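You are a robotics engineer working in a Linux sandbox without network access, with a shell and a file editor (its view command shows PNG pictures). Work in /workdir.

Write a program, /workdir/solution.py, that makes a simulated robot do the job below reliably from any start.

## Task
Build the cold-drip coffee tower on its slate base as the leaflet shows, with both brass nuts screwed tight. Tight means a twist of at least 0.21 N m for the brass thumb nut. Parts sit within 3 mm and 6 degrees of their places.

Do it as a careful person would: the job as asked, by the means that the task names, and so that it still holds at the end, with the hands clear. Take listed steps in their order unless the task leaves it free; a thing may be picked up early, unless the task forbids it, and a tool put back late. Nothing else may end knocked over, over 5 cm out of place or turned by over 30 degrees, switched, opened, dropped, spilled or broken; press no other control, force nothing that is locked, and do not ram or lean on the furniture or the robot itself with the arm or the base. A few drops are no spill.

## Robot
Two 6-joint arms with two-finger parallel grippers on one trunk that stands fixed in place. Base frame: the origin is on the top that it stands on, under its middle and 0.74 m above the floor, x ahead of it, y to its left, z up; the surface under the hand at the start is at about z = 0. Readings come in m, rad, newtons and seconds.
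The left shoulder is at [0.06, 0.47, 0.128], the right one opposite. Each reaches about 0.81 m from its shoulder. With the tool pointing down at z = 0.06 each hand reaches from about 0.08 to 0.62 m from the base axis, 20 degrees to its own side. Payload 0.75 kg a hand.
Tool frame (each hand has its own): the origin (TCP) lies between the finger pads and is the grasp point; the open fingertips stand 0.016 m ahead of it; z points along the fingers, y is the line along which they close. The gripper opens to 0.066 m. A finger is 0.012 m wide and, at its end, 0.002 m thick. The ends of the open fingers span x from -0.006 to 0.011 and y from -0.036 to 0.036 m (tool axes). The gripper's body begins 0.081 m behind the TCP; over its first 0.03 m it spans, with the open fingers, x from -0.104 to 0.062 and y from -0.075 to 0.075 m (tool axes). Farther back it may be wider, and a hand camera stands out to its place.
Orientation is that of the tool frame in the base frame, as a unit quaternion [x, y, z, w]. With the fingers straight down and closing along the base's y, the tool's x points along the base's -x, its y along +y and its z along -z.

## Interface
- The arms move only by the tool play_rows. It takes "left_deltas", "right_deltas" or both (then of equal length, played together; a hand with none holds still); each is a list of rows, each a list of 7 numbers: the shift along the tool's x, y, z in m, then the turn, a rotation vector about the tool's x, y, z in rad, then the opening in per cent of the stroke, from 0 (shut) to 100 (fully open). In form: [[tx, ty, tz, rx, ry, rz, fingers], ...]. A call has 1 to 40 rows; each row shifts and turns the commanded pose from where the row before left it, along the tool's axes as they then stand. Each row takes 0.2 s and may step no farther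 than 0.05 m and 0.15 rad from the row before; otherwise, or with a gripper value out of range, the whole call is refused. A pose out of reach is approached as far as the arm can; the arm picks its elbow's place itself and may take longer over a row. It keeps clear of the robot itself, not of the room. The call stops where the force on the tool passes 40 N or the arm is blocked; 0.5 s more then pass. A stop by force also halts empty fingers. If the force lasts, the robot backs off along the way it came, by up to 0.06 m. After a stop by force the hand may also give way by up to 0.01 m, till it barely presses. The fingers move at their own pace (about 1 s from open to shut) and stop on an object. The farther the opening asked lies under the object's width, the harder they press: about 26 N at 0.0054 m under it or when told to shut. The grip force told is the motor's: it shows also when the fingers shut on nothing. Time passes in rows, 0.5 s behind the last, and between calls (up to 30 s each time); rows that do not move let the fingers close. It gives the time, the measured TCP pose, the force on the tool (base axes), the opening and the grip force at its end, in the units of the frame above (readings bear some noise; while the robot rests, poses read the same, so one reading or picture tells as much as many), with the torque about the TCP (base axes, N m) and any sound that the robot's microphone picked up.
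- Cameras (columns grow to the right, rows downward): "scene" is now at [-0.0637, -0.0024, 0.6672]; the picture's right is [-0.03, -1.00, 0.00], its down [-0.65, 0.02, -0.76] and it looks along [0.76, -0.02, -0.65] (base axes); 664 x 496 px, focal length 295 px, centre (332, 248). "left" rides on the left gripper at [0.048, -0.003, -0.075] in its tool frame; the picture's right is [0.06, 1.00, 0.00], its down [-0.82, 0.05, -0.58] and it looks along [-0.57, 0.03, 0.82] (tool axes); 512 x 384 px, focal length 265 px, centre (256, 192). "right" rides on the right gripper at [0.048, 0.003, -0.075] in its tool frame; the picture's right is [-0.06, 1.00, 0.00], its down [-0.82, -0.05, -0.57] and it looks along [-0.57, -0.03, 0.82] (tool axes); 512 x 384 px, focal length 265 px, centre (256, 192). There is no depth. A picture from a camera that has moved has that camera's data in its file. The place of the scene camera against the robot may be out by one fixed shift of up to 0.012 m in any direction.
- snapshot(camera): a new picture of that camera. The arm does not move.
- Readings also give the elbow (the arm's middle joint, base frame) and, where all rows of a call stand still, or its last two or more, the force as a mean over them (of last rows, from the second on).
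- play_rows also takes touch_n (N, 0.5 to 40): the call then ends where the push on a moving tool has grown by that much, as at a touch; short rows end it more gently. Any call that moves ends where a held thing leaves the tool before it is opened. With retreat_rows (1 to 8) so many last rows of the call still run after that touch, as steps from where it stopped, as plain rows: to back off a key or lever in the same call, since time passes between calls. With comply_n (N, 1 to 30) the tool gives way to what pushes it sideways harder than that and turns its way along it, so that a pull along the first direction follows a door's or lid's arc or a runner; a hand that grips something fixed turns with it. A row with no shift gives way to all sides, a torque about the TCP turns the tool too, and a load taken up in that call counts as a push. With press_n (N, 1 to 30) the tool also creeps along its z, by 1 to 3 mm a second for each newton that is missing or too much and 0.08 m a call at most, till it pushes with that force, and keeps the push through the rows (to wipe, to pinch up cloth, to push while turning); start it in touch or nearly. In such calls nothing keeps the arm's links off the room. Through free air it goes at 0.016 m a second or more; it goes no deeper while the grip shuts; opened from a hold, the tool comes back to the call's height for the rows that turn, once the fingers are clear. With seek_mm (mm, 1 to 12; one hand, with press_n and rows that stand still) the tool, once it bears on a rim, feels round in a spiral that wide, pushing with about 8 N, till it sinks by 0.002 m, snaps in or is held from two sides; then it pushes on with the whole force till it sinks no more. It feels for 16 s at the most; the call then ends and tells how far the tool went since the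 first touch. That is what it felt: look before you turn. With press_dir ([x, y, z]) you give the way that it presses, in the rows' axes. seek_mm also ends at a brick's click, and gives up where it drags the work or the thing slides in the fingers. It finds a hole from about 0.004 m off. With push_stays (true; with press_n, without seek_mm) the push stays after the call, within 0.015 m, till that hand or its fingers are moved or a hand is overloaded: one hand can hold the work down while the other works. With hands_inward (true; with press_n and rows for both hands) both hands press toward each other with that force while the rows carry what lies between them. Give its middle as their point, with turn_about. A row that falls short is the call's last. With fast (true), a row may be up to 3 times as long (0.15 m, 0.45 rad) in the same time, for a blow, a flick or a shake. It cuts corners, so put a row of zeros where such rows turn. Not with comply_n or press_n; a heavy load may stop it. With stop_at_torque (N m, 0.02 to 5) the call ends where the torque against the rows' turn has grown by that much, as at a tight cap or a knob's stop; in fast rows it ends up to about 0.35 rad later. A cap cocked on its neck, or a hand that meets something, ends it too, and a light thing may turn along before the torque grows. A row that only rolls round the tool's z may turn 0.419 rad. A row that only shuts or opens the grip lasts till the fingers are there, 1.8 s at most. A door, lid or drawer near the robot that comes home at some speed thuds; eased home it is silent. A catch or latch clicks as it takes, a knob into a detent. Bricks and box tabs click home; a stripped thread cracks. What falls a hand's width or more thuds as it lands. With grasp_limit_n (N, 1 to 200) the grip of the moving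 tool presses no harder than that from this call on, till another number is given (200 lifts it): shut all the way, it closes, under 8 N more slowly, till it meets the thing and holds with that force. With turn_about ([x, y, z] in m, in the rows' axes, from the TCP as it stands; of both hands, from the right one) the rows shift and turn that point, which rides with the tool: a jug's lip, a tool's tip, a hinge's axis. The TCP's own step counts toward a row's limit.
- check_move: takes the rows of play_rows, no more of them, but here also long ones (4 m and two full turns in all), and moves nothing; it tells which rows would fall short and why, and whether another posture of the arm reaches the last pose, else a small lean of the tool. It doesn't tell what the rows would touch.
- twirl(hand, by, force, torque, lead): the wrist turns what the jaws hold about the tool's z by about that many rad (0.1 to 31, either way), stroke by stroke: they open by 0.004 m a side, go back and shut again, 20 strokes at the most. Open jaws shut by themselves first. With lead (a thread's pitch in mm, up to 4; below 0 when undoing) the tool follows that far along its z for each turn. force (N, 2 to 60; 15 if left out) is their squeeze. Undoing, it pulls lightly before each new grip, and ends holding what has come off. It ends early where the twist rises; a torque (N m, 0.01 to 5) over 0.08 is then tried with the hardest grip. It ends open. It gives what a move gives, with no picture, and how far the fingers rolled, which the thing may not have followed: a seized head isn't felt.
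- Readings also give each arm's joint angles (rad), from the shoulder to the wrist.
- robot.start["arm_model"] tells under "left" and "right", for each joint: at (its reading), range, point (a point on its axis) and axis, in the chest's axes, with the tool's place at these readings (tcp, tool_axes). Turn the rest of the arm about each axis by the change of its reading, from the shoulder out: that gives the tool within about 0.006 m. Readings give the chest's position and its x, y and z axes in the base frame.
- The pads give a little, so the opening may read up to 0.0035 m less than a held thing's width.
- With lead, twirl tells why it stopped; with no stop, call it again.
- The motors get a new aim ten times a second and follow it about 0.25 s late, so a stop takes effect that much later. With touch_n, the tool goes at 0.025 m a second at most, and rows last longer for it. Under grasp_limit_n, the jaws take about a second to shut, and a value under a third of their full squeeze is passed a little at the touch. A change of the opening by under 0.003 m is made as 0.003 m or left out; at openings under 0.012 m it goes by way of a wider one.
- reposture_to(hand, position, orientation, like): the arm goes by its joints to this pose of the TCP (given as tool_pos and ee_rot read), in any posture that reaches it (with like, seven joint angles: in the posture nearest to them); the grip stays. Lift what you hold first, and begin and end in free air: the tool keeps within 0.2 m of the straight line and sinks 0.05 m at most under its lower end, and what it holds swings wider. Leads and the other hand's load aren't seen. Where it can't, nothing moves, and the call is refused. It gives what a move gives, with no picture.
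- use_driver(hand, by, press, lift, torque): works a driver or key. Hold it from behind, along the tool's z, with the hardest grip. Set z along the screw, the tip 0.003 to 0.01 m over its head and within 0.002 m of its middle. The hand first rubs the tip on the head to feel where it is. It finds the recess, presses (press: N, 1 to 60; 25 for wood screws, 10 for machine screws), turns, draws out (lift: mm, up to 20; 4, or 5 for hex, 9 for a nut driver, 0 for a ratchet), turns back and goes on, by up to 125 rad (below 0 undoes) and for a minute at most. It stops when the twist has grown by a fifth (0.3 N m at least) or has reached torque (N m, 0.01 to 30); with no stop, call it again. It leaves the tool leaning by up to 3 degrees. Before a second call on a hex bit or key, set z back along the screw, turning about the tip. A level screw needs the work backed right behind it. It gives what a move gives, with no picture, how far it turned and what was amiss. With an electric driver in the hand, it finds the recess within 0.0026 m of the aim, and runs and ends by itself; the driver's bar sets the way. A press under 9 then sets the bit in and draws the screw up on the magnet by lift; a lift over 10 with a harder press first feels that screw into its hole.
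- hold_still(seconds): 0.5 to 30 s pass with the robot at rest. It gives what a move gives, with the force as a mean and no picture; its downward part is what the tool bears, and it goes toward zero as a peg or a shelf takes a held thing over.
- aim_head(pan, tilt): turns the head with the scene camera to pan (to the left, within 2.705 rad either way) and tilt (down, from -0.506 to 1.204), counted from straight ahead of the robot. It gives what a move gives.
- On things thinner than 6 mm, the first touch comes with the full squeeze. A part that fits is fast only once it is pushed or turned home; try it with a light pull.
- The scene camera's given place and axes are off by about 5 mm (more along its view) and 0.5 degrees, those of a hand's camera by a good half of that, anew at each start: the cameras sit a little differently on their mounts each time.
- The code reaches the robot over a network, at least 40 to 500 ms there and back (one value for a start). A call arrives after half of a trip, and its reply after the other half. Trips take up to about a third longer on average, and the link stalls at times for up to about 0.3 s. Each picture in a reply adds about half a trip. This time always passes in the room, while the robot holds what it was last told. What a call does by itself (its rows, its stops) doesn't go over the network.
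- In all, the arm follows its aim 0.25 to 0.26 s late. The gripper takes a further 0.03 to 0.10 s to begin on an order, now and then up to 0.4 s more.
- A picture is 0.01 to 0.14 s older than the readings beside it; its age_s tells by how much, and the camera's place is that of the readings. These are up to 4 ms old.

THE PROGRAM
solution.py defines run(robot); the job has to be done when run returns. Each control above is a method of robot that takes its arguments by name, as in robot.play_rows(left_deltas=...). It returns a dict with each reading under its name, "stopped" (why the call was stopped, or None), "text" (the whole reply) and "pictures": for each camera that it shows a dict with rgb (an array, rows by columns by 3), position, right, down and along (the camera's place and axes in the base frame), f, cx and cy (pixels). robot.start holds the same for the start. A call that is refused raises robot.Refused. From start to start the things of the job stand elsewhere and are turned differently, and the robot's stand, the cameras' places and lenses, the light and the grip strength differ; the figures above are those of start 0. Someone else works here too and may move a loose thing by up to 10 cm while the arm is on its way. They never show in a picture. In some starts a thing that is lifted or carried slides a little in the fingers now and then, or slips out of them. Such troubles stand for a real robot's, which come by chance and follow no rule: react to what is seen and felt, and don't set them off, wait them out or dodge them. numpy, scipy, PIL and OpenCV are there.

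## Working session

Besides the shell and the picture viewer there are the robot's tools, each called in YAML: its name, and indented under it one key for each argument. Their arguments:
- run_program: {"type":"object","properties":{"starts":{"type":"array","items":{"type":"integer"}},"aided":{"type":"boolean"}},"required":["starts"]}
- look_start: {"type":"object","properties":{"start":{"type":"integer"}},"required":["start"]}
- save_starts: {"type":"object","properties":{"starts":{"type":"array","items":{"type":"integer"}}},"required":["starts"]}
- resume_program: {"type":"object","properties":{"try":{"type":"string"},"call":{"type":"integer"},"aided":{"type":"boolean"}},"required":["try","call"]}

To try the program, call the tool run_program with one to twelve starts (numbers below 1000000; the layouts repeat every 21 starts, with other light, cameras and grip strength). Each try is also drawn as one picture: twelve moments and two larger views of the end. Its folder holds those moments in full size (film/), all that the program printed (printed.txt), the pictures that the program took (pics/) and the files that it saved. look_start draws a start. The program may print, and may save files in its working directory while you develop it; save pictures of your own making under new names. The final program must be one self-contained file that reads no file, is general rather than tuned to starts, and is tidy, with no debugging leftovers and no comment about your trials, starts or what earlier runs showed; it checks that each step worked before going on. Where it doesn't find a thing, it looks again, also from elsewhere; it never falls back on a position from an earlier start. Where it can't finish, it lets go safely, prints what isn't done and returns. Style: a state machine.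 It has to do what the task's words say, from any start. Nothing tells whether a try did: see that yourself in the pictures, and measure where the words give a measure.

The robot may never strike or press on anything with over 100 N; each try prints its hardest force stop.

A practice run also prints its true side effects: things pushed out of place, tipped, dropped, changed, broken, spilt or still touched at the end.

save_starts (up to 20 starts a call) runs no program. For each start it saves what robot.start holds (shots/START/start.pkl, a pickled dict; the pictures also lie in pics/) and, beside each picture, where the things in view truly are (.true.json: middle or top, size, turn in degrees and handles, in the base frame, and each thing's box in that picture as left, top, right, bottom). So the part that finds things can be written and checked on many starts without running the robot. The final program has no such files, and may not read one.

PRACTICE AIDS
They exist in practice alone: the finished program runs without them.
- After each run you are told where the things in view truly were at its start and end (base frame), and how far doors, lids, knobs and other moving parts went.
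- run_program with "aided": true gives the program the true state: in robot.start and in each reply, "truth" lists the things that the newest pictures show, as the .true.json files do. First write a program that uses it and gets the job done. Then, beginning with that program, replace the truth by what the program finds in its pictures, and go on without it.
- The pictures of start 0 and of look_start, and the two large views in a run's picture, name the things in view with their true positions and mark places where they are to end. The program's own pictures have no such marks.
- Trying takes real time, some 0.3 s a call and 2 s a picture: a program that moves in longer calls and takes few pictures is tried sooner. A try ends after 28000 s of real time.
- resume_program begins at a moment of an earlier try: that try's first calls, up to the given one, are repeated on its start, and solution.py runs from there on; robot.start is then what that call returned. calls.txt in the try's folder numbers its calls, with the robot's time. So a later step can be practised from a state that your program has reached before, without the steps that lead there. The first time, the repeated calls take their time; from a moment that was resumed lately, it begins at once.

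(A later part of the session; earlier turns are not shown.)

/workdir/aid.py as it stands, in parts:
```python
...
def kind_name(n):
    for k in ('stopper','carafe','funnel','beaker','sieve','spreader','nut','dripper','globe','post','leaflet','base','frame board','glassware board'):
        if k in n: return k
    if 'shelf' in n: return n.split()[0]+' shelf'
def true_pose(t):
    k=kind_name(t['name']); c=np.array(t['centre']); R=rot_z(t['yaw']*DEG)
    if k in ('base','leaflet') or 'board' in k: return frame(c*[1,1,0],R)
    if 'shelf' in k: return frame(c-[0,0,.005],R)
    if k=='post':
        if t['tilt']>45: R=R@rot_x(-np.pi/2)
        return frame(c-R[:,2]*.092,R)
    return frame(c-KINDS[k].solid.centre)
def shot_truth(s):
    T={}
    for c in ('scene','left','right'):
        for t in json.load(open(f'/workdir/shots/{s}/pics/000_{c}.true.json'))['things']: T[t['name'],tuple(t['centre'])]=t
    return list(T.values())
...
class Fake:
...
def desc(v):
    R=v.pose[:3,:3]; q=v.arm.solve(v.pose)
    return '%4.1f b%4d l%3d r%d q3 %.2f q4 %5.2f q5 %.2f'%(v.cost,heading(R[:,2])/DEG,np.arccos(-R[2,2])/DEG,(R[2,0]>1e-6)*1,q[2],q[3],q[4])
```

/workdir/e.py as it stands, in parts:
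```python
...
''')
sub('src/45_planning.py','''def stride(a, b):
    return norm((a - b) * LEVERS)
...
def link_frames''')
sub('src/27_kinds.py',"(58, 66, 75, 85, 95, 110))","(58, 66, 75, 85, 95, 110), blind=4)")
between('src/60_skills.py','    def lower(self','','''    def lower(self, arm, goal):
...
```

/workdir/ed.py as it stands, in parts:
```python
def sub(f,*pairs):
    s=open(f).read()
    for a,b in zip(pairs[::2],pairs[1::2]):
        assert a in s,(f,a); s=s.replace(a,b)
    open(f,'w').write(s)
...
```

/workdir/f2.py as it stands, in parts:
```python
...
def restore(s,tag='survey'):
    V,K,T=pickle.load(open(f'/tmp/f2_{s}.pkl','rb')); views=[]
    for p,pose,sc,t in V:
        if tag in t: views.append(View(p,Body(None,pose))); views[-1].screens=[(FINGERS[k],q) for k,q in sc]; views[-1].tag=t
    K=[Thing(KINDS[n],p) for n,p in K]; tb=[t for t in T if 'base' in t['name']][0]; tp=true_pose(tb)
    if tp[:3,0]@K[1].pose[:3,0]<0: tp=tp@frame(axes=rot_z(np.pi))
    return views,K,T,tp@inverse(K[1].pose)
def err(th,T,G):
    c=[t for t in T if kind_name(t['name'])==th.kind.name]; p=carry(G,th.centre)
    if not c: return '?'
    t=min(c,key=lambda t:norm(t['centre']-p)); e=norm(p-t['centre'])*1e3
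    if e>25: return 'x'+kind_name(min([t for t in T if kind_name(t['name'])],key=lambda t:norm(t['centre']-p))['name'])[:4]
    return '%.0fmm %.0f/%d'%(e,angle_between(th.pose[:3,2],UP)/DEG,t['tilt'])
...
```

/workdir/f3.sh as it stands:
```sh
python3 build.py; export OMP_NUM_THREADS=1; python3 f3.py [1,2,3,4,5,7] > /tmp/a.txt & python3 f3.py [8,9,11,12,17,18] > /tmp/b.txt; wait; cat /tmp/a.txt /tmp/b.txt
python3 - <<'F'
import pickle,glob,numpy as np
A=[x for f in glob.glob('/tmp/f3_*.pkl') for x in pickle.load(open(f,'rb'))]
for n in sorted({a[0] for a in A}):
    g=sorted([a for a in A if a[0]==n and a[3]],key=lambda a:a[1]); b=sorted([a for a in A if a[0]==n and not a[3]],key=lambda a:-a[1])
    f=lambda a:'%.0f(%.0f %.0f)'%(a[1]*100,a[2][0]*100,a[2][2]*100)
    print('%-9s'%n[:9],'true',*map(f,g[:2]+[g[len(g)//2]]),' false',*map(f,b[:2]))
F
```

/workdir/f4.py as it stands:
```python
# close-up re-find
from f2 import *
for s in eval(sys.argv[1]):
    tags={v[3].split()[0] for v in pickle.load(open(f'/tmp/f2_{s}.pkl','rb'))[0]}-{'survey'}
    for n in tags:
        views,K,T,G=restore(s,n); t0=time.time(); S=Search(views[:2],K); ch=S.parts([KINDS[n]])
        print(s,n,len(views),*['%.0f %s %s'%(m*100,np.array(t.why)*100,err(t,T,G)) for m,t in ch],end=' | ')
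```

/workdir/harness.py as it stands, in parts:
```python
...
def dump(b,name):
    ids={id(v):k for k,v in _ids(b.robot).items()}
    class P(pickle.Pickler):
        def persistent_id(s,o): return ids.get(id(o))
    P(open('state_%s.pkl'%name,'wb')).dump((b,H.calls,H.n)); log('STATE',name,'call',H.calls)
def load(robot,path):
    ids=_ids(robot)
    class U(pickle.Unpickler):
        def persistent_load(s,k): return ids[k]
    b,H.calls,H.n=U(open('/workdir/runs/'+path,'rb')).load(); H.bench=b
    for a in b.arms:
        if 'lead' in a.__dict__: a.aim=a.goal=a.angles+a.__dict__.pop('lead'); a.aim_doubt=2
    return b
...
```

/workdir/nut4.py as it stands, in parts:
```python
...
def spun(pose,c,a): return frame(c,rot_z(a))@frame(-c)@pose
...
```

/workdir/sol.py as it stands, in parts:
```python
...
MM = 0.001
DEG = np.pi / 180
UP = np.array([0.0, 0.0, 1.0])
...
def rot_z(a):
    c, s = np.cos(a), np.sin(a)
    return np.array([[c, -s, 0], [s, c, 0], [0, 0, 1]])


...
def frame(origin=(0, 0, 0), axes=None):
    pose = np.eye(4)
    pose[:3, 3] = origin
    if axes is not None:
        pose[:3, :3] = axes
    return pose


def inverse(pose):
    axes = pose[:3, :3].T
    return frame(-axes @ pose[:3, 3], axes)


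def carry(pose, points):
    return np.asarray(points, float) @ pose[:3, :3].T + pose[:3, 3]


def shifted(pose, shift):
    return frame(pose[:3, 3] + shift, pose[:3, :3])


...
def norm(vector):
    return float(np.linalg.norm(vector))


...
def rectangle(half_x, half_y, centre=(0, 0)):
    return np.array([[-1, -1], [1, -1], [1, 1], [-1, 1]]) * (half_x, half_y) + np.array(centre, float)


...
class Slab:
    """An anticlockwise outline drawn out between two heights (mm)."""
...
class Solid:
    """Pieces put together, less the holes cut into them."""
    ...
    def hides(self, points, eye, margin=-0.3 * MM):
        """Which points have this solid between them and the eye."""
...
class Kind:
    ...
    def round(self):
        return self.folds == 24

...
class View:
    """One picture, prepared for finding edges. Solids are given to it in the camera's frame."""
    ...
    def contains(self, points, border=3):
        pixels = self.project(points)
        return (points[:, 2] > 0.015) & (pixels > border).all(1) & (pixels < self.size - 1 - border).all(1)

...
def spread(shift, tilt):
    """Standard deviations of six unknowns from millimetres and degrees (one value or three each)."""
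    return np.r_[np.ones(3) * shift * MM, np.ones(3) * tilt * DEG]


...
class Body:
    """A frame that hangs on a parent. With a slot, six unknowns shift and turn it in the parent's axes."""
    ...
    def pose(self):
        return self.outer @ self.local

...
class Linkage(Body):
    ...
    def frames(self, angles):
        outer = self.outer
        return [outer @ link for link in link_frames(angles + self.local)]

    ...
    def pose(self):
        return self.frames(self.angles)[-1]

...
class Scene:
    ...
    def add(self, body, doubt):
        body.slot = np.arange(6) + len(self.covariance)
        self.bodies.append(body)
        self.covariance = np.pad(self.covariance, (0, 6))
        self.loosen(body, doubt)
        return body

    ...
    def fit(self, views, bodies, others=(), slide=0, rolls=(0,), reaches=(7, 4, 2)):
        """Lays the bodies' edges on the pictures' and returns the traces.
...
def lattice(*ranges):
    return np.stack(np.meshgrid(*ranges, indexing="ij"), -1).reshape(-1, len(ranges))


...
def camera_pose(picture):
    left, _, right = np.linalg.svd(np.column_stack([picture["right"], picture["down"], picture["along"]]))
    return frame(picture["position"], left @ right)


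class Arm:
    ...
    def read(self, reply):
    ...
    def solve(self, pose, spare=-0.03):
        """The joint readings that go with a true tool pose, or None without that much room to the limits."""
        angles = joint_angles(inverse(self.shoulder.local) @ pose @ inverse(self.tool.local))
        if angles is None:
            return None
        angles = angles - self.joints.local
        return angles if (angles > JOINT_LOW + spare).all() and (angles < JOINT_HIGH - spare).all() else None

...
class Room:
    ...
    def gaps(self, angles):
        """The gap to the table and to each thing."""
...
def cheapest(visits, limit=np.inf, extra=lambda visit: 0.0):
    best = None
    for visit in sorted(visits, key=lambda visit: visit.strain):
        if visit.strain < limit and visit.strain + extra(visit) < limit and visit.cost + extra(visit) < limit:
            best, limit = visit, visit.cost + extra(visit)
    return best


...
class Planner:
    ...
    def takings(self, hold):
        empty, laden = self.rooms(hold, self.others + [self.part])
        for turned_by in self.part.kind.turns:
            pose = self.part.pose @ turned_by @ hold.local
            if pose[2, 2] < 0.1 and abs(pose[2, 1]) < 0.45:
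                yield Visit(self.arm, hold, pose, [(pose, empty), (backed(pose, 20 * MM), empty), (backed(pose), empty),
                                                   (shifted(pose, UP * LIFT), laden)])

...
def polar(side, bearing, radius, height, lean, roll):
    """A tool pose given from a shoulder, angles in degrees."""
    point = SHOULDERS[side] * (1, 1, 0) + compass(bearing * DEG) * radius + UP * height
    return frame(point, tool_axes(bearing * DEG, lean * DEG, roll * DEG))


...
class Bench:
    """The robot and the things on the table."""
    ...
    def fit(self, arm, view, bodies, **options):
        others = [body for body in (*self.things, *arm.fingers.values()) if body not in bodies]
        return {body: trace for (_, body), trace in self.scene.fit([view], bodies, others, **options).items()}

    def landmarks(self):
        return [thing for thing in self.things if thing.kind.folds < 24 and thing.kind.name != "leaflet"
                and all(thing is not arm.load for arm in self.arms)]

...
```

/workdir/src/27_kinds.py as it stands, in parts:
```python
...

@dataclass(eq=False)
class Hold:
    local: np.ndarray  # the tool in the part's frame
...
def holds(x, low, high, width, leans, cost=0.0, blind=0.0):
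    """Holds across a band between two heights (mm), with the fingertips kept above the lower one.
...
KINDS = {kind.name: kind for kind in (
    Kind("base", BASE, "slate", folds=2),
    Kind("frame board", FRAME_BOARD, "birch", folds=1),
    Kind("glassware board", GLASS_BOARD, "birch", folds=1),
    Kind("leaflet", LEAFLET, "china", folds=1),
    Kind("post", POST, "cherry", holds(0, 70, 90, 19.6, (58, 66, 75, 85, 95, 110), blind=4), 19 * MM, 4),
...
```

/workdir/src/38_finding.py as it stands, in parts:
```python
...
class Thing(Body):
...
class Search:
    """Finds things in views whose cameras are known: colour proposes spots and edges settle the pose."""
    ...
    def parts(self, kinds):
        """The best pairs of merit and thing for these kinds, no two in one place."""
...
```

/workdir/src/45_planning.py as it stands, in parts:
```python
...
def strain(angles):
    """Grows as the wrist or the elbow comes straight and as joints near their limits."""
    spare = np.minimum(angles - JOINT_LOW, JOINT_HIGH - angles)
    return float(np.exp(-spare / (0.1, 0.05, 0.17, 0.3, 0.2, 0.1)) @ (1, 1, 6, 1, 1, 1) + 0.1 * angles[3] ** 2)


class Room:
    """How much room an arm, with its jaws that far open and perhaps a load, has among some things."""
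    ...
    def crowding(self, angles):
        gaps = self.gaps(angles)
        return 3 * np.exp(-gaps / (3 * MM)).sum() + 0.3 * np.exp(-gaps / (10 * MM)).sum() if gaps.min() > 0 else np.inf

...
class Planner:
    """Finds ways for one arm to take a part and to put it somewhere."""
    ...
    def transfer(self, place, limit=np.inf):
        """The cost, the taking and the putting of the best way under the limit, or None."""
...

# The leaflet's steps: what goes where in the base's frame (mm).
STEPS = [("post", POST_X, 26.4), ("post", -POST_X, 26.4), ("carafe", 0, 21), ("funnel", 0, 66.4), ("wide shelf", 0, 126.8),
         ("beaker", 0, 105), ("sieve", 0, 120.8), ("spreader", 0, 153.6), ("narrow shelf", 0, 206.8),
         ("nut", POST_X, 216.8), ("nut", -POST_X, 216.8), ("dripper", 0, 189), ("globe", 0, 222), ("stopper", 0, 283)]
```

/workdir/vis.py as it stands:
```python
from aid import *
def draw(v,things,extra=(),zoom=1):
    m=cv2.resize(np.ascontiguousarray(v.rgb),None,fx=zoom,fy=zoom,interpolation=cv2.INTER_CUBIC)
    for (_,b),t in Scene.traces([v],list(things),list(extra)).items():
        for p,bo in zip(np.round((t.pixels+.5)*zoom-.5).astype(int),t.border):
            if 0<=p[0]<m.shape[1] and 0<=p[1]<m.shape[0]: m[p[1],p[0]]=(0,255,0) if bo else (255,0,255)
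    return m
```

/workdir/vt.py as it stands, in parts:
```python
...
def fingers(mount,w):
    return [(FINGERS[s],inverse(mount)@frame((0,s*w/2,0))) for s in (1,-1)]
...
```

```bash
cd /workdir
cat > f5.py <<'E'
from f2 import *
for s in eval(sys.argv[1]):
    views,K,T,G=restore(s); ch=Search(views,K).parts([KINDS[st[0]] for st in STEPS]); W=[]
    for t in K+[t for _,t in ch]:
        p=G@t.pose
        if t.kind.holds and err(t,T,G)[0]=='x': p=true_pose([x for x in T if kind_name(x['name'])==t.kind.name][0])
        W.append((t.kind.name,p))
    pickle.dump(W,open(f'worlds/{s}.pkl','wb'))
E
mkdir -p worlds; export OMP_NUM_THREADS=1; python3 f5.py [1,2,3,4,5,7] & python3 f5.py [8,9,11,12,17,18]; wait
python3 - <<'E'
from ed import *
sub('src/45_planning.py','''# The leaflet's steps''','''def spun(pose, centre, angle):
    return frame(centre, rot_z(angle)) @ frame(-centre) @ pose


def strokes(arm, nut, things):
    """Triples of worth, first tool pose and angle for the sweeps in which an arm could turn a nut on its post."""
    room, step = Room(arm, things, NUT_OPENING), 6 * DEG
    for hold in NUT_HOLDS:
        poses = [frame(nut, rot_z(-k * step)) @ hold.local for k in range(-30, 30)]
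        path = [arm.solve(pose, 0.05) for pose in poses]
        fine = [a is not None and b is not None and np.abs(a - b).max() < 0.3 and a[2] > 0.87 and strain(a) < 2
                and room.crowding(a) < 3 for a, b in zip(path, path[1:])]
        for first in np.flatnonzero(fine):
            angle = min(len(list(takewhile(bool, fine[first + 1:]))) * step, 150 * DEG)
            yield angle - hold.cost, poses[first], angle


# The leaflet's steps''','0, 66.4','0, 68.2')
sub('src/27_kinds.py','''@dataclass(eq=False)
class Kind''','''NUT_OPENING = 40 * MM
# The nut is turned from deeper between the pads, where the jaws can slip round it without losing it.
NUT_HOLDS = [Hold(shifted(hold.local, (6 * MM * hold.local[0, 2], 0, 0)), hold.width)
             for hold in holds(0, 3, 19, 27.8, (42, 50, 57, 64))]


@dataclass(eq=False)
class Kind''')
E
python3 build.py
cat > t4.py <<'E'
# site scan with the real planner
from aid import *
import sys,time
def world(s):
    st=pickle.load(open(f'shots/{s}/start.pkl','rb')); b=Bench(Fake(st)); b.things=[b.scene.add(Thing(KINDS[n],p),spread(1,1)) for n,p in pickle.load(open(f'worlds/{s}.pkl','rb'))]; return b
def scan(b,x,y,yaw,verbose=0):
    base=Thing(KINDS['base'],frame((x,y,0),rot_z(yaw*DEG))); loose=[t for t in b.things if t is not b.base]; tower=[base]; out=[]
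    for name,px,pz in STEPS:
        place=base.pose@frame((px*MM,0,pz*MM)); part=[t for t in loose if t.kind.name==name][0]; r=None
        for arm in b.arms: r=Planner(arm,part,loose+tower).transfer(place,r[0] if r else 30) or r
        loose.remove(part); out.append('%4.1f'%r[0] if r else '  - ')
        if verbose: print(name,*((r[1].arm.side,'%.1f'%r[0],desc(r[1]),'|',desc(r[2])) if r else ()))
        if name=='nut': out.append('(%s)'%'/'.join('%3d'%(max([a for _,_,a in strokes(arm,place[:3,3]+UP*.004,loose+tower)],default=0)/DEG) for arm in b.arms))
        tower.append(Thing(part.kind,place))
    return ' '.join(out)
if __name__=='__main__':
    b=world(int(sys.argv[1]))
    for x,y,yaw in eval(sys.argv[2]):
        t=time.time(); print('%.2f %5.2f %3d'%(x,y,yaw),scan(b,x,y,yaw),'%.0fs'%(time.time()-t),flush=True)
E
python3 t4.py 9 "[(.42,0,a) for a in (0,20,35,50,65,80,95,130)]" > /tmp/a.txt & python3 t4.py 9 "[(.47,0,a) for a in (0,20,35,50,65,80,95,130)]" > /tmp/b.txt; wait; cat /tmp/a.txt /tmp/b.txt
```

```text
0.42  0.00   0  4.5  4.2  4.5  5.5   -   4.9  3.4  3.1   -    -  ( 60/ 60)  3.6 (120/108)  2.4  1.7  2.7 16s
0.42  0.00  20  4.9  3.7  4.8  5.8  2.8  5.2  3.5  3.1  2.8   -  ( 84/ 72)  3.8 (108/120)  2.4  1.7  2.7 15s
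0.42  0.00  35  6.3  3.6  6.1  6.1  2.4  6.1  4.5  3.1  2.8   -  ( 96/ 66)  4.1 ( 96/126)  2.6  1.7  2.7 15s
0.42  0.00  50   -   4.8  4.5  5.2  2.5  4.3  2.8  3.1  2.8   -  (108/ 60)  4.3 ( 90/138)  3.5  1.7  2.7 14s
0.42  0.00  65  6.1  5.1  4.6  5.1  2.5  4.0  2.6  3.1  2.9   -  (120/ 54)  4.5 ( 78/138)  2.6  1.7  2.7 14s
0.42  0.00  80  5.2  4.2  5.1  5.8  2.7  4.5  2.6  3.1  3.1   -  (132/ 60)  4.6 ( 66/138)  2.3  1.7  2.7 14s
0.42  0.00  95  4.8  3.8  6.0  6.2  3.3  5.4  4.1  3.4  3.5   -  (144/ 54)  5.4 ( 54/132)  2.1  1.7  2.7 15s
0.42  0.00 130  6.2  9.1 11.2   -    -  11.5 11.1  4.9   -    -  (150/ 72)  5.7 ( 36/108)  2.4  1.7  2.8 15s
0.47  0.00   0  4.6  4.1  4.6  5.5   -   5.0  3.8  3.4   -    -  ( 54/ 54)  3.9 (108/ 96)  2.8  2.0  3.2 15s
0.47  0.00  20  5.8  3.7  4.7  5.6  2.6  5.1  3.5  3.4  2.8   -  ( 66/ 36)  4.3 ( 96/114)  2.5  1.9  3.2 14s
0.47  0.00  35  6.3  3.9  5.1  6.1  2.4  5.5  4.2  3.4  2.8   -  ( 66/ 24)  4.4 ( 78/120)  2.8  1.9  3.2 14s
0.47  0.00  50   -    -   4.5  5.2  2.5  4.3  2.9  3.7  2.9   -  ( 84/ 24)  4.7 ( 60/126)  3.3  1.9  3.2 14s
0.47  0.00  65  5.8  4.7  3.9  5.1  2.6  4.0  2.6  3.8  3.0   -  ( 96/ 24)  5.5 ( 72/120)  3.7  1.9  3.2 13s
0.47  0.00  80  5.1  4.1  3.7  5.1  3.0  4.0  2.6  3.9  3.2   -  (108/ 36)  5.8 ( 54/120)  2.9  1.9  3.2 14s
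0.47  0.00  95  4.8  3.8  4.7  5.4  4.0  4.7  3.6  3.7  4.2   -  (114/ 48)  6.0 ( 42/114)  2.5  1.9  3.2 14s
0.47  0.00 130   -    -    -    -    -    -    -   7.5   -    -  (126/ 60)  7.5 (  0/ 84)  2.6  1.9  3.1 15s
```

```bash
cd /workdir && export OMP_NUM_THREADS=1; (python3 t4.py 3 "[(x,0,a) for x in (.42,.45,.48) for a in (70,85)]"; python3 t4.py 11 "[(x,.09,a) for x in (.41,.45) for a in (70,80,95)]") > /tmp/a.txt & (python3 t4.py 2 "[(x,-.11,a) for x in (.38,.42,.45) for a in (60,75,90)]";python3 t4.py 5 "[(x,.04,80) for x in (.36,.39,.42)]") > /tmp/b.txt; wait; cat /tmp/a.txt /tmp/b.txt
```

```text
0.42  0.00  70   -    -   5.2  6.0   -   4.6  2.8  2.4  3.3  2.3 (126/  0)  9.9 ( 66/108)  2.7  5.5  2.7 13s
0.42  0.00  85   -    -   5.8  6.1   -   5.6  2.9  2.4  4.0  2.1 (132/  0)   -  ( 54/114)  2.4  5.5  2.7 13s
0.45  0.00  70   -    -   4.6  5.2   -   4.0  2.7  2.4  3.9  2.5 (114/  0)   -  ( 72/ 90)  2.9  5.5  2.8 12s
0.45  0.00  85   -    -   5.1  6.1   -   4.7  2.7  2.5  4.3  2.3 (126/  0)   -  ( 60/ 96)  2.6  5.5  2.8 12s
0.48  0.00  70   -    -   3.8  5.1   -   4.0  2.7  2.5  4.0  2.9 ( 96/  0)   -  ( 60/102)  3.8  5.6  3.2 11s
0.48  0.00  85   -    -   4.6  5.2   -   4.1  2.8  2.5  5.3  2.6 (108/  0)   -  ( 42/ 78)  3.0  5.5  3.2 12s
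0.41  0.09  70  6.6  6.0  4.7  3.5  3.3  7.3  2.7  2.4  3.5  3.4 (150/  0)  3.2 (132/ 90)  2.2  1.7  2.2 15s
0.41  0.09  80  6.2  5.2  4.7  3.5  3.7  7.3  2.7  2.4  3.7  3.1 (150/  0)  3.5 (126/ 84)  2.1  1.7  2.2 15s
0.41  0.09  95  6.0  4.8  4.7  3.5  4.4  7.4  2.9  2.4  4.5  3.1 (150/  0)  3.3 (120/ 84)  2.0  1.7  2.2 15s
0.45  0.09  70  6.6  5.7  4.9  5.2  3.8  5.3  2.8  2.5  3.7  3.6 (150/  0)  3.1 (114/ 78)  2.4  1.7  2.3 14s
0.45  0.09  80  6.4  5.2  5.1  5.1  4.0  6.1  2.6  2.4  4.1  3.4 (150/  0)  3.3 (108/ 72)  2.3  1.7  2.3 14s
0.45  0.09  95  8.8  4.8  5.0  5.0  5.0  5.8  2.6  2.4   -   3.1 (150/  0)  3.3 ( 96/ 66)  2.1  1.7  2.3 14s
0.38 -0.11  60  7.2  5.6  6.2  9.9  5.1   -    -   3.3  3.0  5.4 ( 66/138)  5.6 ( 18/150)  4.2  2.5  4.7 11s
0.38 -0.11  75  6.2  6.3  6.6   -   5.1   -    -   3.6  3.2  5.3 ( 78/138)  6.8 (  6/150)  6.3  2.5  4.7 11s
0.38 -0.11  90  5.8  5.5  8.6   -   4.8   -    -   7.9  3.2  5.0 ( 90/144)  6.9 (  0/150)  5.5  2.5  4.7 12s
0.42 -0.11  60  6.9  7.2  6.2  6.7  5.3  4.1  3.8  4.1  3.3  5.7 ( 66/120)  6.1 (  0/150)  5.4  3.5  5.7 11s
0.42 -0.11  75  6.1  5.9  5.8  8.9  5.0   -    -   4.5  3.5  5.5 ( 72/120)  7.4 (  0/150)  7.8  3.5  5.7 11s
0.42 -0.11  90  5.7  5.4  6.1  9.0  4.8   -    -   7.2  3.7  5.3 ( 72/126)  8.0 (  0/150)  7.1  3.5  5.7 12s
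0.45 -0.11  60  6.7  6.7  4.8  5.4  5.2  4.8  4.9  6.5  3.6  6.0 ( 42/102)  6.0 (  0/150)  6.9  3.6  6.3 12s
0.45 -0.11  75  6.0  5.8  5.3  7.0  5.0  9.7  8.5  6.8  3.8  5.8 ( 60/108)  8.7 (  0/150) 11.5  3.6  6.3 12s
0.45 -0.11  90  5.7  5.4  5.6  9.0  4.9   -    -   7.7  4.0  5.4 ( 72/114)   -  (  0/150)  8.9  3.6  6.3 12s
0.36  0.04  80  5.5  5.1  4.8  4.2  2.6   -   3.4  2.4  3.2  1.9 (150/ 66)  3.4 ( 96/150)  2.0  1.5  2.3 14s
0.39  0.04  80  5.4  4.9  5.4  6.2  2.7   -   2.9  2.4  3.3  1.9 (150/ 48)  3.6 ( 90/132)  2.1  1.5  2.4 14s
0.42  0.04  80  5.3  5.0  5.1  5.3  2.8  6.6  2.6  2.4  3.2  2.0 (150/ 30)  4.1 ( 90/120)  2.2  1.6  2.4 13s
```

```bash
cd /workdir && export OMP_NUM_THREADS=1; cat > t5.py <<'E'
# taking costs by hold
from t4 import *
for s in eval(sys.argv[1]):
    b=world(s)
    for part in b.things:
        if part.kind.holds and part.kind.round:
            row=[]
            for hold in part.kind.holds:
                v=cheapest([v for arm in b.arms for v in Planner(arm,part,b.things).takings(hold)],20)
                if v: row.append((v.cost+hold.cost,int(round(np.arccos(-hold.local[2,2])/DEG)),'rR'[int(hold.local[1,1]<0)],v.path[0][2]))
            row.sort()
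            if not row or row[0][0]>3.5 or part.pose[2,2]<.8: print(s,part.kind.name,(part.centre*1e3).round(),'tilt %.0f'%(np.arccos(part.pose[2,2])/DEG),*['%.1f:%d%s q%.2f'%r for r in row[:4]],flush=True)
E
python3 t5.py [1,2,3,4,5,7] > /tmp/a.txt & python3 t5.py [8,9,11,12,17,18] > /tmp/b.txt; wait; cat /tmp/a.txt /tmp/b.txt
python3 - <<'E'
from vis import *
import harness
st,rec=pickle.load(open('runs/024_start9/rec.pkl','rb')); b=harness.load(Fake(st),'023_start9/state_21.pkl'); ims=[]
for i,(n,k,r) in enumerate(rec[:40]):
    if n=='play_rows': b.arms[0].read(r)
    elif 'scene' in r['pictures'] and i in (7,32):
        p=dict(r['pictures']['scene']); p['rgb']=cv2.imdecode(p['rgb'],1); cam=b.scene.add(Body(None,camera_pose(p)),spread(10,.6)); v=View(p,cam); b.scene.fit([v],b.landmarks(),[],slide=14)
        a=b.arms[0]; F=Solid([Slab(rectangle(30,30),0,300)])
        ims.append(draw(v,[Body(None,a.joints.frames(a.angles)[2],F)],zoom=3)[330:800,250:1150])
cv2.imwrite('v/a.png',np.vstack(ims)[...,::-1])
E
```

```text
1 funnel [660.  -6.  15.] tilt 2
2 nut [578. 325.  15.] tilt 98 3.1:75R q0.96 3.2:90R q1.02 3.5:65R q0.91 3.6:50R q1.15
3 globe [453. 329.  34.] tilt 93
4 dripper [470. 320.  26.] tilt 91 6.4:105R q1.35 8.6:120R q1.15 9.6:120r q1.17 10.1:105r q1.37
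5 globe [390. 486.  28.] tilt 70 1.0:42R q2.15 1.0:50R q2.11 1.0:33R q2.19 1.1:24R q2.23
5 beaker [323. 294.  26.] tilt 79 2.2:75R q2.34 2.3:65R q2.44 2.5:90R q2.17 2.7:57R q2.52
7 funnel [659.  -2.  16.] tilt 3
7 dripper [549. 431.  14.] tilt 63 0.7:42R q1.39 0.7:33R q1.36 0.7:50R q1.41 0.7:24R q1.32
7 nut [677. 272.   9.] tilt 21 3.8:12r q1.07 4.0:0R q0.79 5.2:0r q0.79 8.7:24r q1.36
8 globe [386. 431.  27.] tilt 70 0.9:42R q2.00 1.0:33R q1.96 1.0:24R q1.91 1.0:50R q2.04
9 nut [445. 371.  17.] tilt 11 7.1:0R q2.03 8.3:0r q2.03
11 beaker [286. 334.  26.] tilt 79 2.1:65R q2.42 2.1:75R q2.34 2.6:90R q2.22 3.0:57R q2.61
11 nut [604. 454.  15.] tilt 87 1.6:65R q1.53 1.7:57R q1.67 1.8:75R q1.33 2.1:50R q1.78
12 spreader [640.  35.  13.] tilt 2 3.9:50r q0.81 4.1:57r q0.78 5.8:50R q0.64 8.5:57r q0.79
12 dripper [506. 523.  26.] tilt 179 7.4:135R q1.75 9.0:150R q1.84 9.3:135r q2.08 10.0:150r q1.85
17 dripper [549. 342.  22.] tilt 85 6.4:90R q1.06 7.9:90r q1.03
17 nut [599. 320.  14.] tilt 1 3.5:12R q1.26 4.1:24R q1.50 4.2:0R q0.94 4.5:12r q1.23
18 dripper [451. 363.  26.] tilt 89
18 nut [648. 193.  15.] tilt 90 6.8:120r q0.88 7.9:105R q0.77 8.5:135r q1.18 8.9:120R q0.92
```

View /workdir/v/a.png

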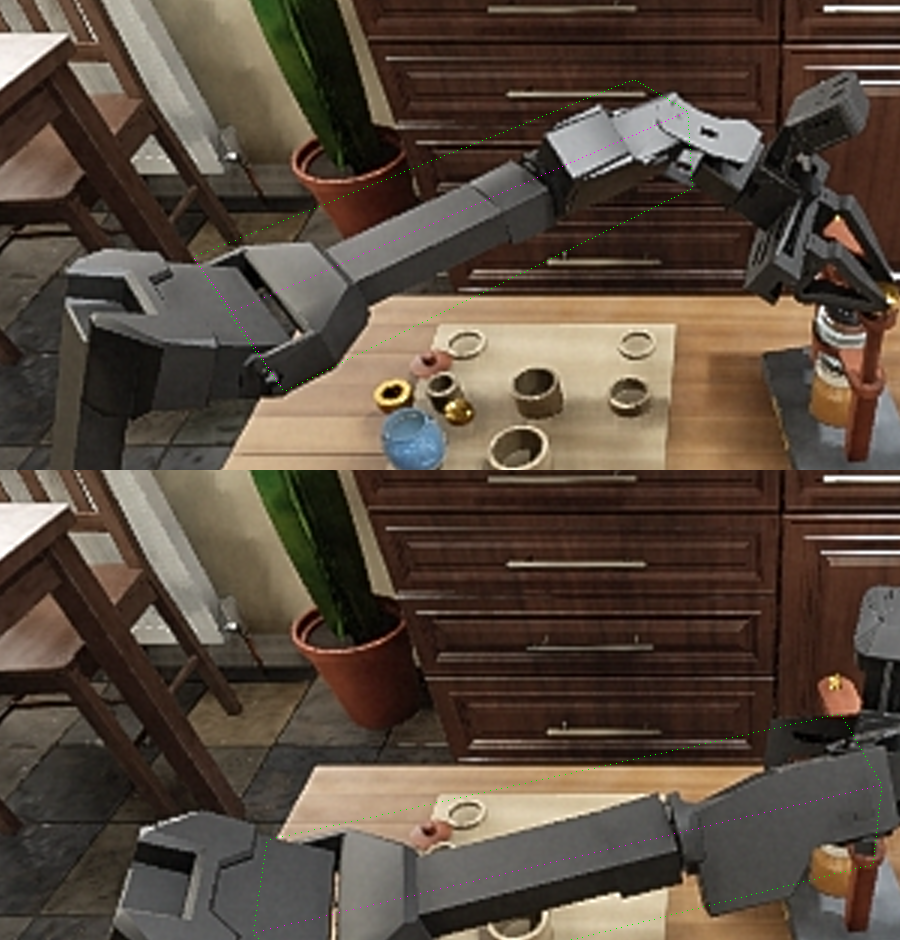

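```bash
cd /workdir && export OMP_NUM_THREADS=1; python3 - <<'E'
from t4 import *
for s in range(20):
    o=[(kind_name(t['name']),[int(c*1e3) for c in t['centre'][:2]],[int(norm((t['centre']-S)[:2])*1e3) for S in SHOULDERS.values()]) for t in shot_truth(s) if kind_name(t['name']) and KINDS[kind_name(t['name'])].round and norm((t['centre']-SHOULDERS['left'])[:2])>.68]
    if o: print(s,o)
b=world(9); leafs=[Thing(KINDS['leaflet'],true_pose(t)) for s in range(20) for t in shot_truth(s) if 'leaflet' in t['name']]
for arm,G in zip(b.arms,(lattice(np.arange(.2,.73,.03),np.arange(-.08,.57,.03),[.03]),lattice(np.arange(.3,.73,.03),np.arange(-.58,.12,.03),[.03]))):
    G=G[(G[:,0]>.33)|(np.abs(G[:,1])>.25)]; room=Room(arm,leafs,FULL_OPEN); v=View(b.robot.start['pictures'][arm.side],None)
    sc=[(f.solid,inverse(arm.camera.local)@f.local) for f in arm.fingers.values()]
    def cov(st):
        P=carry(inverse(polar(arm.side,*st)@arm.camera.local),G); i=np.flatnonzero(v.contains(P,25))
        for sol_,p in sc: bk=inverse(p); i=i[~sol_.hides(carry(bk,P[i]),bk[:3,3],.005)]
        c=np.zeros(len(G)); c[i]=np.minimum(1,(.36/np.linalg.norm(P[i],axis=1))**2); return c
    sg=-1 if arm.side=='left' else 1; C={}
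    for st in product(range(-10,60,10),(.26,.34,.42,.5,.56),(.29,.33),(-10,10,25,40,55),(0,-160,-90,90)):
        st=(sg*st[0],st[1],st[2],st[3],sg*st[4]); q=arm.solve(polar(arm.side,*st),.12)
        if q is not None and room.gaps(q).min()>.025: C[st]=cov(st)
    ch=SURVEY[arm.side][:1]; tot=sum(cov(s) for s in ch); f=lambda t:-np.exp(-t/1.0).mean()
    for k in range(5 if sg<0 else 3): s=max(C,key=lambda s:f(tot+C[s])); ch.append(s); tot=tot+C[s]
    for it in range(3):
        for k in range(1,len(ch)): tot=tot-C[ch[k]]; ch[k]=max(C,key=lambda s:f(tot+C[s])); tot=tot+C[ch[k]]
    old=sum(cov(s) for s in SURVEY[arm.side]); print(ch,np.percentile(tot,[2,10,30,50]).round(1),'old',np.percentile(old,[2,10,30,50]).round(1))
E
```

```text
1 [('funnel', [660, -5], [765, 759])]
6 [('funnel', [635, 23], [728, 757])]
7 [('funnel', [659, -1], [761, 760])]
10 [('funnel', [646, 77], [705, 801])]
12 [('spreader', [641, 37], [724, 771])]
14 [('funnel', [624, 73], [689, 782])]
16 [('spreader', [686, 153], [701, 883])]
18 [('spreader', [635, 90], [689, 802])]
[(-25, 0.5, 0.29, 40, 160), (10, 0.34, 0.29, 10, 90), (-10, 0.26, 0.29, 55, 160), (10, 0.26, 0.29, 10, 90), (-10, 0.26, 0.29, -10, 0), (-40, 0.56, 0.29, 55, 160)] [1.  1.4 1.8 2.2] old [0.  0.6 1.  1.5]
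[(25, 0.46, 0.29, 40, -160), (-10, 0.26, 0.29, 10, -90), (0, 0.42, 0.29, 10, -90), (-10, 0.42, 0.29, 10, -90)] [0.  0.7 1.2 1.7] old [0.  0.  0.6 0.9]
```

```bash
cd /workdir && ls && wc -l src/*.py && cat build.py && cat src/10_frames.py src/15_kinematics.py
```

```text
__pycache__
aid.py
am.py
b1.pkl
b1.py
b1c.pkl
b2.pkl
b2.py
build.py
bundle.py
camerr.pkl
camerr.py
col.pkl
col.py
ctl.py
dev.py
dry.py
e.py
ed.py
f1.py
f2.py
f3.py
f3.sh
f4.py
f5.py
fingercal.py
harness.py
kin.py
main1.py
mounts.pkl
nut1.py
nut2.py
nut3.py
nut4.py
ov.py
p1.py
p2.py
pics
plot.py
prof.py
rec.py
replay.py
runs
shapes.py
sheet.py
shots
simc.py
sol.py
solution.py
src
start0
t.py
t1.py
t2.py
t3.py
t4.py
t5.py
tab.py
v
vis.py
vt.py
worlds
  108 src/10_frames.py
   58 src/15_kinematics.py
  184 src/20_solids.py
   68 src/25_things.py
   79 src/27_kinds.py
  165 src/30_fitting.py
  197 src/35_scene.py
  181 src/38_finding.py
  158 src/40_arm.py
  186 src/45_planning.py
  179 src/60_skills.py
 1563 total
import glob,sys
src=''.join(open(f).read() for f in sorted(glob.glob('/workdir/src/*.py')))
open('/workdir/sol.py','w').write(src)
if 'final' in sys.argv: open('/workdir/solution.py','w').write(src)
import enum
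from dataclasses import dataclass
from functools import cache, cached_property
from itertools import islice, product, takewhile

import cv2
import numpy as np
from scipy.spatial import ConvexHull
from scipy.spatial.distance import cdist
from scipy.spatial.transform import Rotation

MM = 0.001
DEG = np.pi / 180
UP = np.array([0.0, 0.0, 1.0])


# ---------------------------------------------------------------- frames

def rot_x(a):
    c, s = np.cos(a), np.sin(a)
    return np.array([[1, 0, 0], [0, c, -s], [0, s, c]])


def rot_y(a):
    c, s = np.cos(a), np.sin(a)
    return np.array([[c, 0, s], [0, 1, 0], [-s, 0, c]])


def rot_z(a):
    c, s = np.cos(a), np.sin(a)
    return np.array([[c, -s, 0], [s, c, 0], [0, 0, 1]])


def turn(vector):
    return cv2.Rodrigues(np.array(vector, float))[0]


def turn_vector(matrix):
    return Rotation.from_matrix(matrix).as_rotvec()


def frame(origin=(0, 0, 0), axes=None):
    pose = np.eye(4)
    pose[:3, 3] = origin
    if axes is not None:
        pose[:3, :3] = axes
    return pose


def inverse(pose):
    axes = pose[:3, :3].T
    return frame(-axes @ pose[:3, 3], axes)


def carry(pose, points):
    return np.asarray(points, float) @ pose[:3, :3].T + pose[:3, 3]


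def shifted(pose, shift):
    return frame(pose[:3, 3] + shift, pose[:3, :3])


def nudged(pose, step):
    """The pose shifted by step[:3] and turned about its origin by step[3:], in outer axes."""
    return frame(pose[:3, 3] + step[:3], turn(step[3:6]) @ pose[:3, :3])


def step_between(a, b):
    return np.r_[b[:3, 3] - a[:3, 3], turn_vector(b[:3, :3] @ a[:3, :3].T)]


def norm(vector):
    return float(np.linalg.norm(vector))


def unit(vectors):
    vectors = np.asarray(vectors, float)
    return vectors / np.maximum(np.linalg.norm(vectors, axis=-1, keepdims=True), 1e-12)


def swing(a, b):
    """The shortest turn that takes direction a to direction b."""
    axis = np.cross(a, b)
    angle = np.arctan2(norm(axis), np.dot(a, b))
    return turn(unit(axis) * angle) if norm(axis) > 1e-9 else rot_x(angle)


def angle_between(a, b):
    return np.arctan2(norm(np.cross(a, b)), np.dot(a, b))


def wrap(angle, period=2 * np.pi):
    return (angle + period / 2) % period - period / 2


def heading(vector):
    return np.arctan2(vector[1], vector[0])


def compass(angle):
    return np.array([np.cos(angle), np.sin(angle), 0.0])


def tool_axes(bearing, lean, roll=0.0):
    """Tool leaning from straight down toward a bearing; at roll 0 its camera is on the near side."""
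    return rot_z(bearing) @ rot_y(np.pi - lean) @ rot_z(roll)


# ---------------------------------------------------------------- arm kinematics (in the shoulder's frame)

SHOULDERS = {"left": np.array([0.06, 0.47, 0.128]), "right": np.array([0.06, -0.47, 0.128])}
JOINT_SIGNS = {"left": np.array([-1, 1, 1, -1, 1, -1]), "right": np.ones(6)}
UPPER_ARM = np.array([0.05955, 0, 0.3])
FOREARM = 0.3
HAND_LENGTH = 0.1997
FULL_OPEN = 66 * MM
LEVERS = np.array([0.55, 0.55, 0.42, 0.2, 0.22, 0.12])  # about how far each joint moves the hand per radian
# Narrower than the true ranges: the elbow and the wrist are kept from stretching straight.
JOINT_LOW = np.array([-1.75, -1.3, 0.42, -2.9, 0.22, -3.0])
JOINT_HIGH = np.array([1.75, 1.19, 2.85, 2.9, 2.16, 3.0])


def stride(a, b):
    return norm((a - b) * LEVERS)


def link_frames(q):
    """The frames that turn with the six joints; the last one lies at the tool's point."""
    waist = rot_z(q[0])
    upper = waist @ rot_y(q[1])
    fore = upper @ rot_y(q[2])
    elbow = upper @ UPPER_ARM
    wrist = elbow + fore[:, 2] * FOREARM
    rolled = fore @ rot_z(q[3])
    bent = rolled @ rot_y(q[4])
    return [frame(axes=waist), frame(axes=upper), frame(elbow, fore), frame(wrist, rolled), frame(wrist, bent),
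            frame(wrist + bent[:, 2] * HAND_LENGTH, bent @ rot_z(q[5]))]


def joint_twists(frames):
    """Columns of [shift of the origin, turn] for one radian of each joint."""
    axes = np.array([link[:3, axis] for link, axis in zip(frames, (2, 1, 1, 2, 1, 2))])
    return np.hstack([np.cross([link[:3, 3] for link in frames], axes), axes]).T


def jacobian(frames, point):
    """Columns of [shift of a point on the tool, turn] for one radian of each joint."""
    twists = joint_twists(frames)
    return np.vstack([twists[:3] + np.cross(twists[3:].T, point).T, twists[3:]])


def joint_angles(pose):
    """The angles that give a tool pose with the elbow up, or None beyond the arm's length."""
    wrist = pose[:3, 3] - pose[:3, 2] * HAND_LENGTH
    upper, kink = norm(UPPER_ARM), np.arctan2(UPPER_ARM[0], UPPER_ARM[2])
    cosine = (wrist @ wrist - upper ** 2 - FOREARM ** 2) / (2 * upper * FOREARM)
    if abs(cosine) > 1:
        return None
    bend, waist = np.arccos(cosine), heading(wrist)
    shoulder = (np.arctan2(np.hypot(*wrist[:2]), wrist[2]) - kink
                - np.arctan2(FOREARM * np.sin(bend), upper + FOREARM * cosine))
    rest = (rot_z(waist) @ rot_y(shoulder + bend + kink)).T @ pose[:3, :3]
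    return np.array([waist, shoulder, bend + kink, heading(rest[:, 2]),
                     np.arccos(np.clip(rest[2, 2], -1, 1)), np.arctan2(rest[2, 1], -rest[2, 0])])
```

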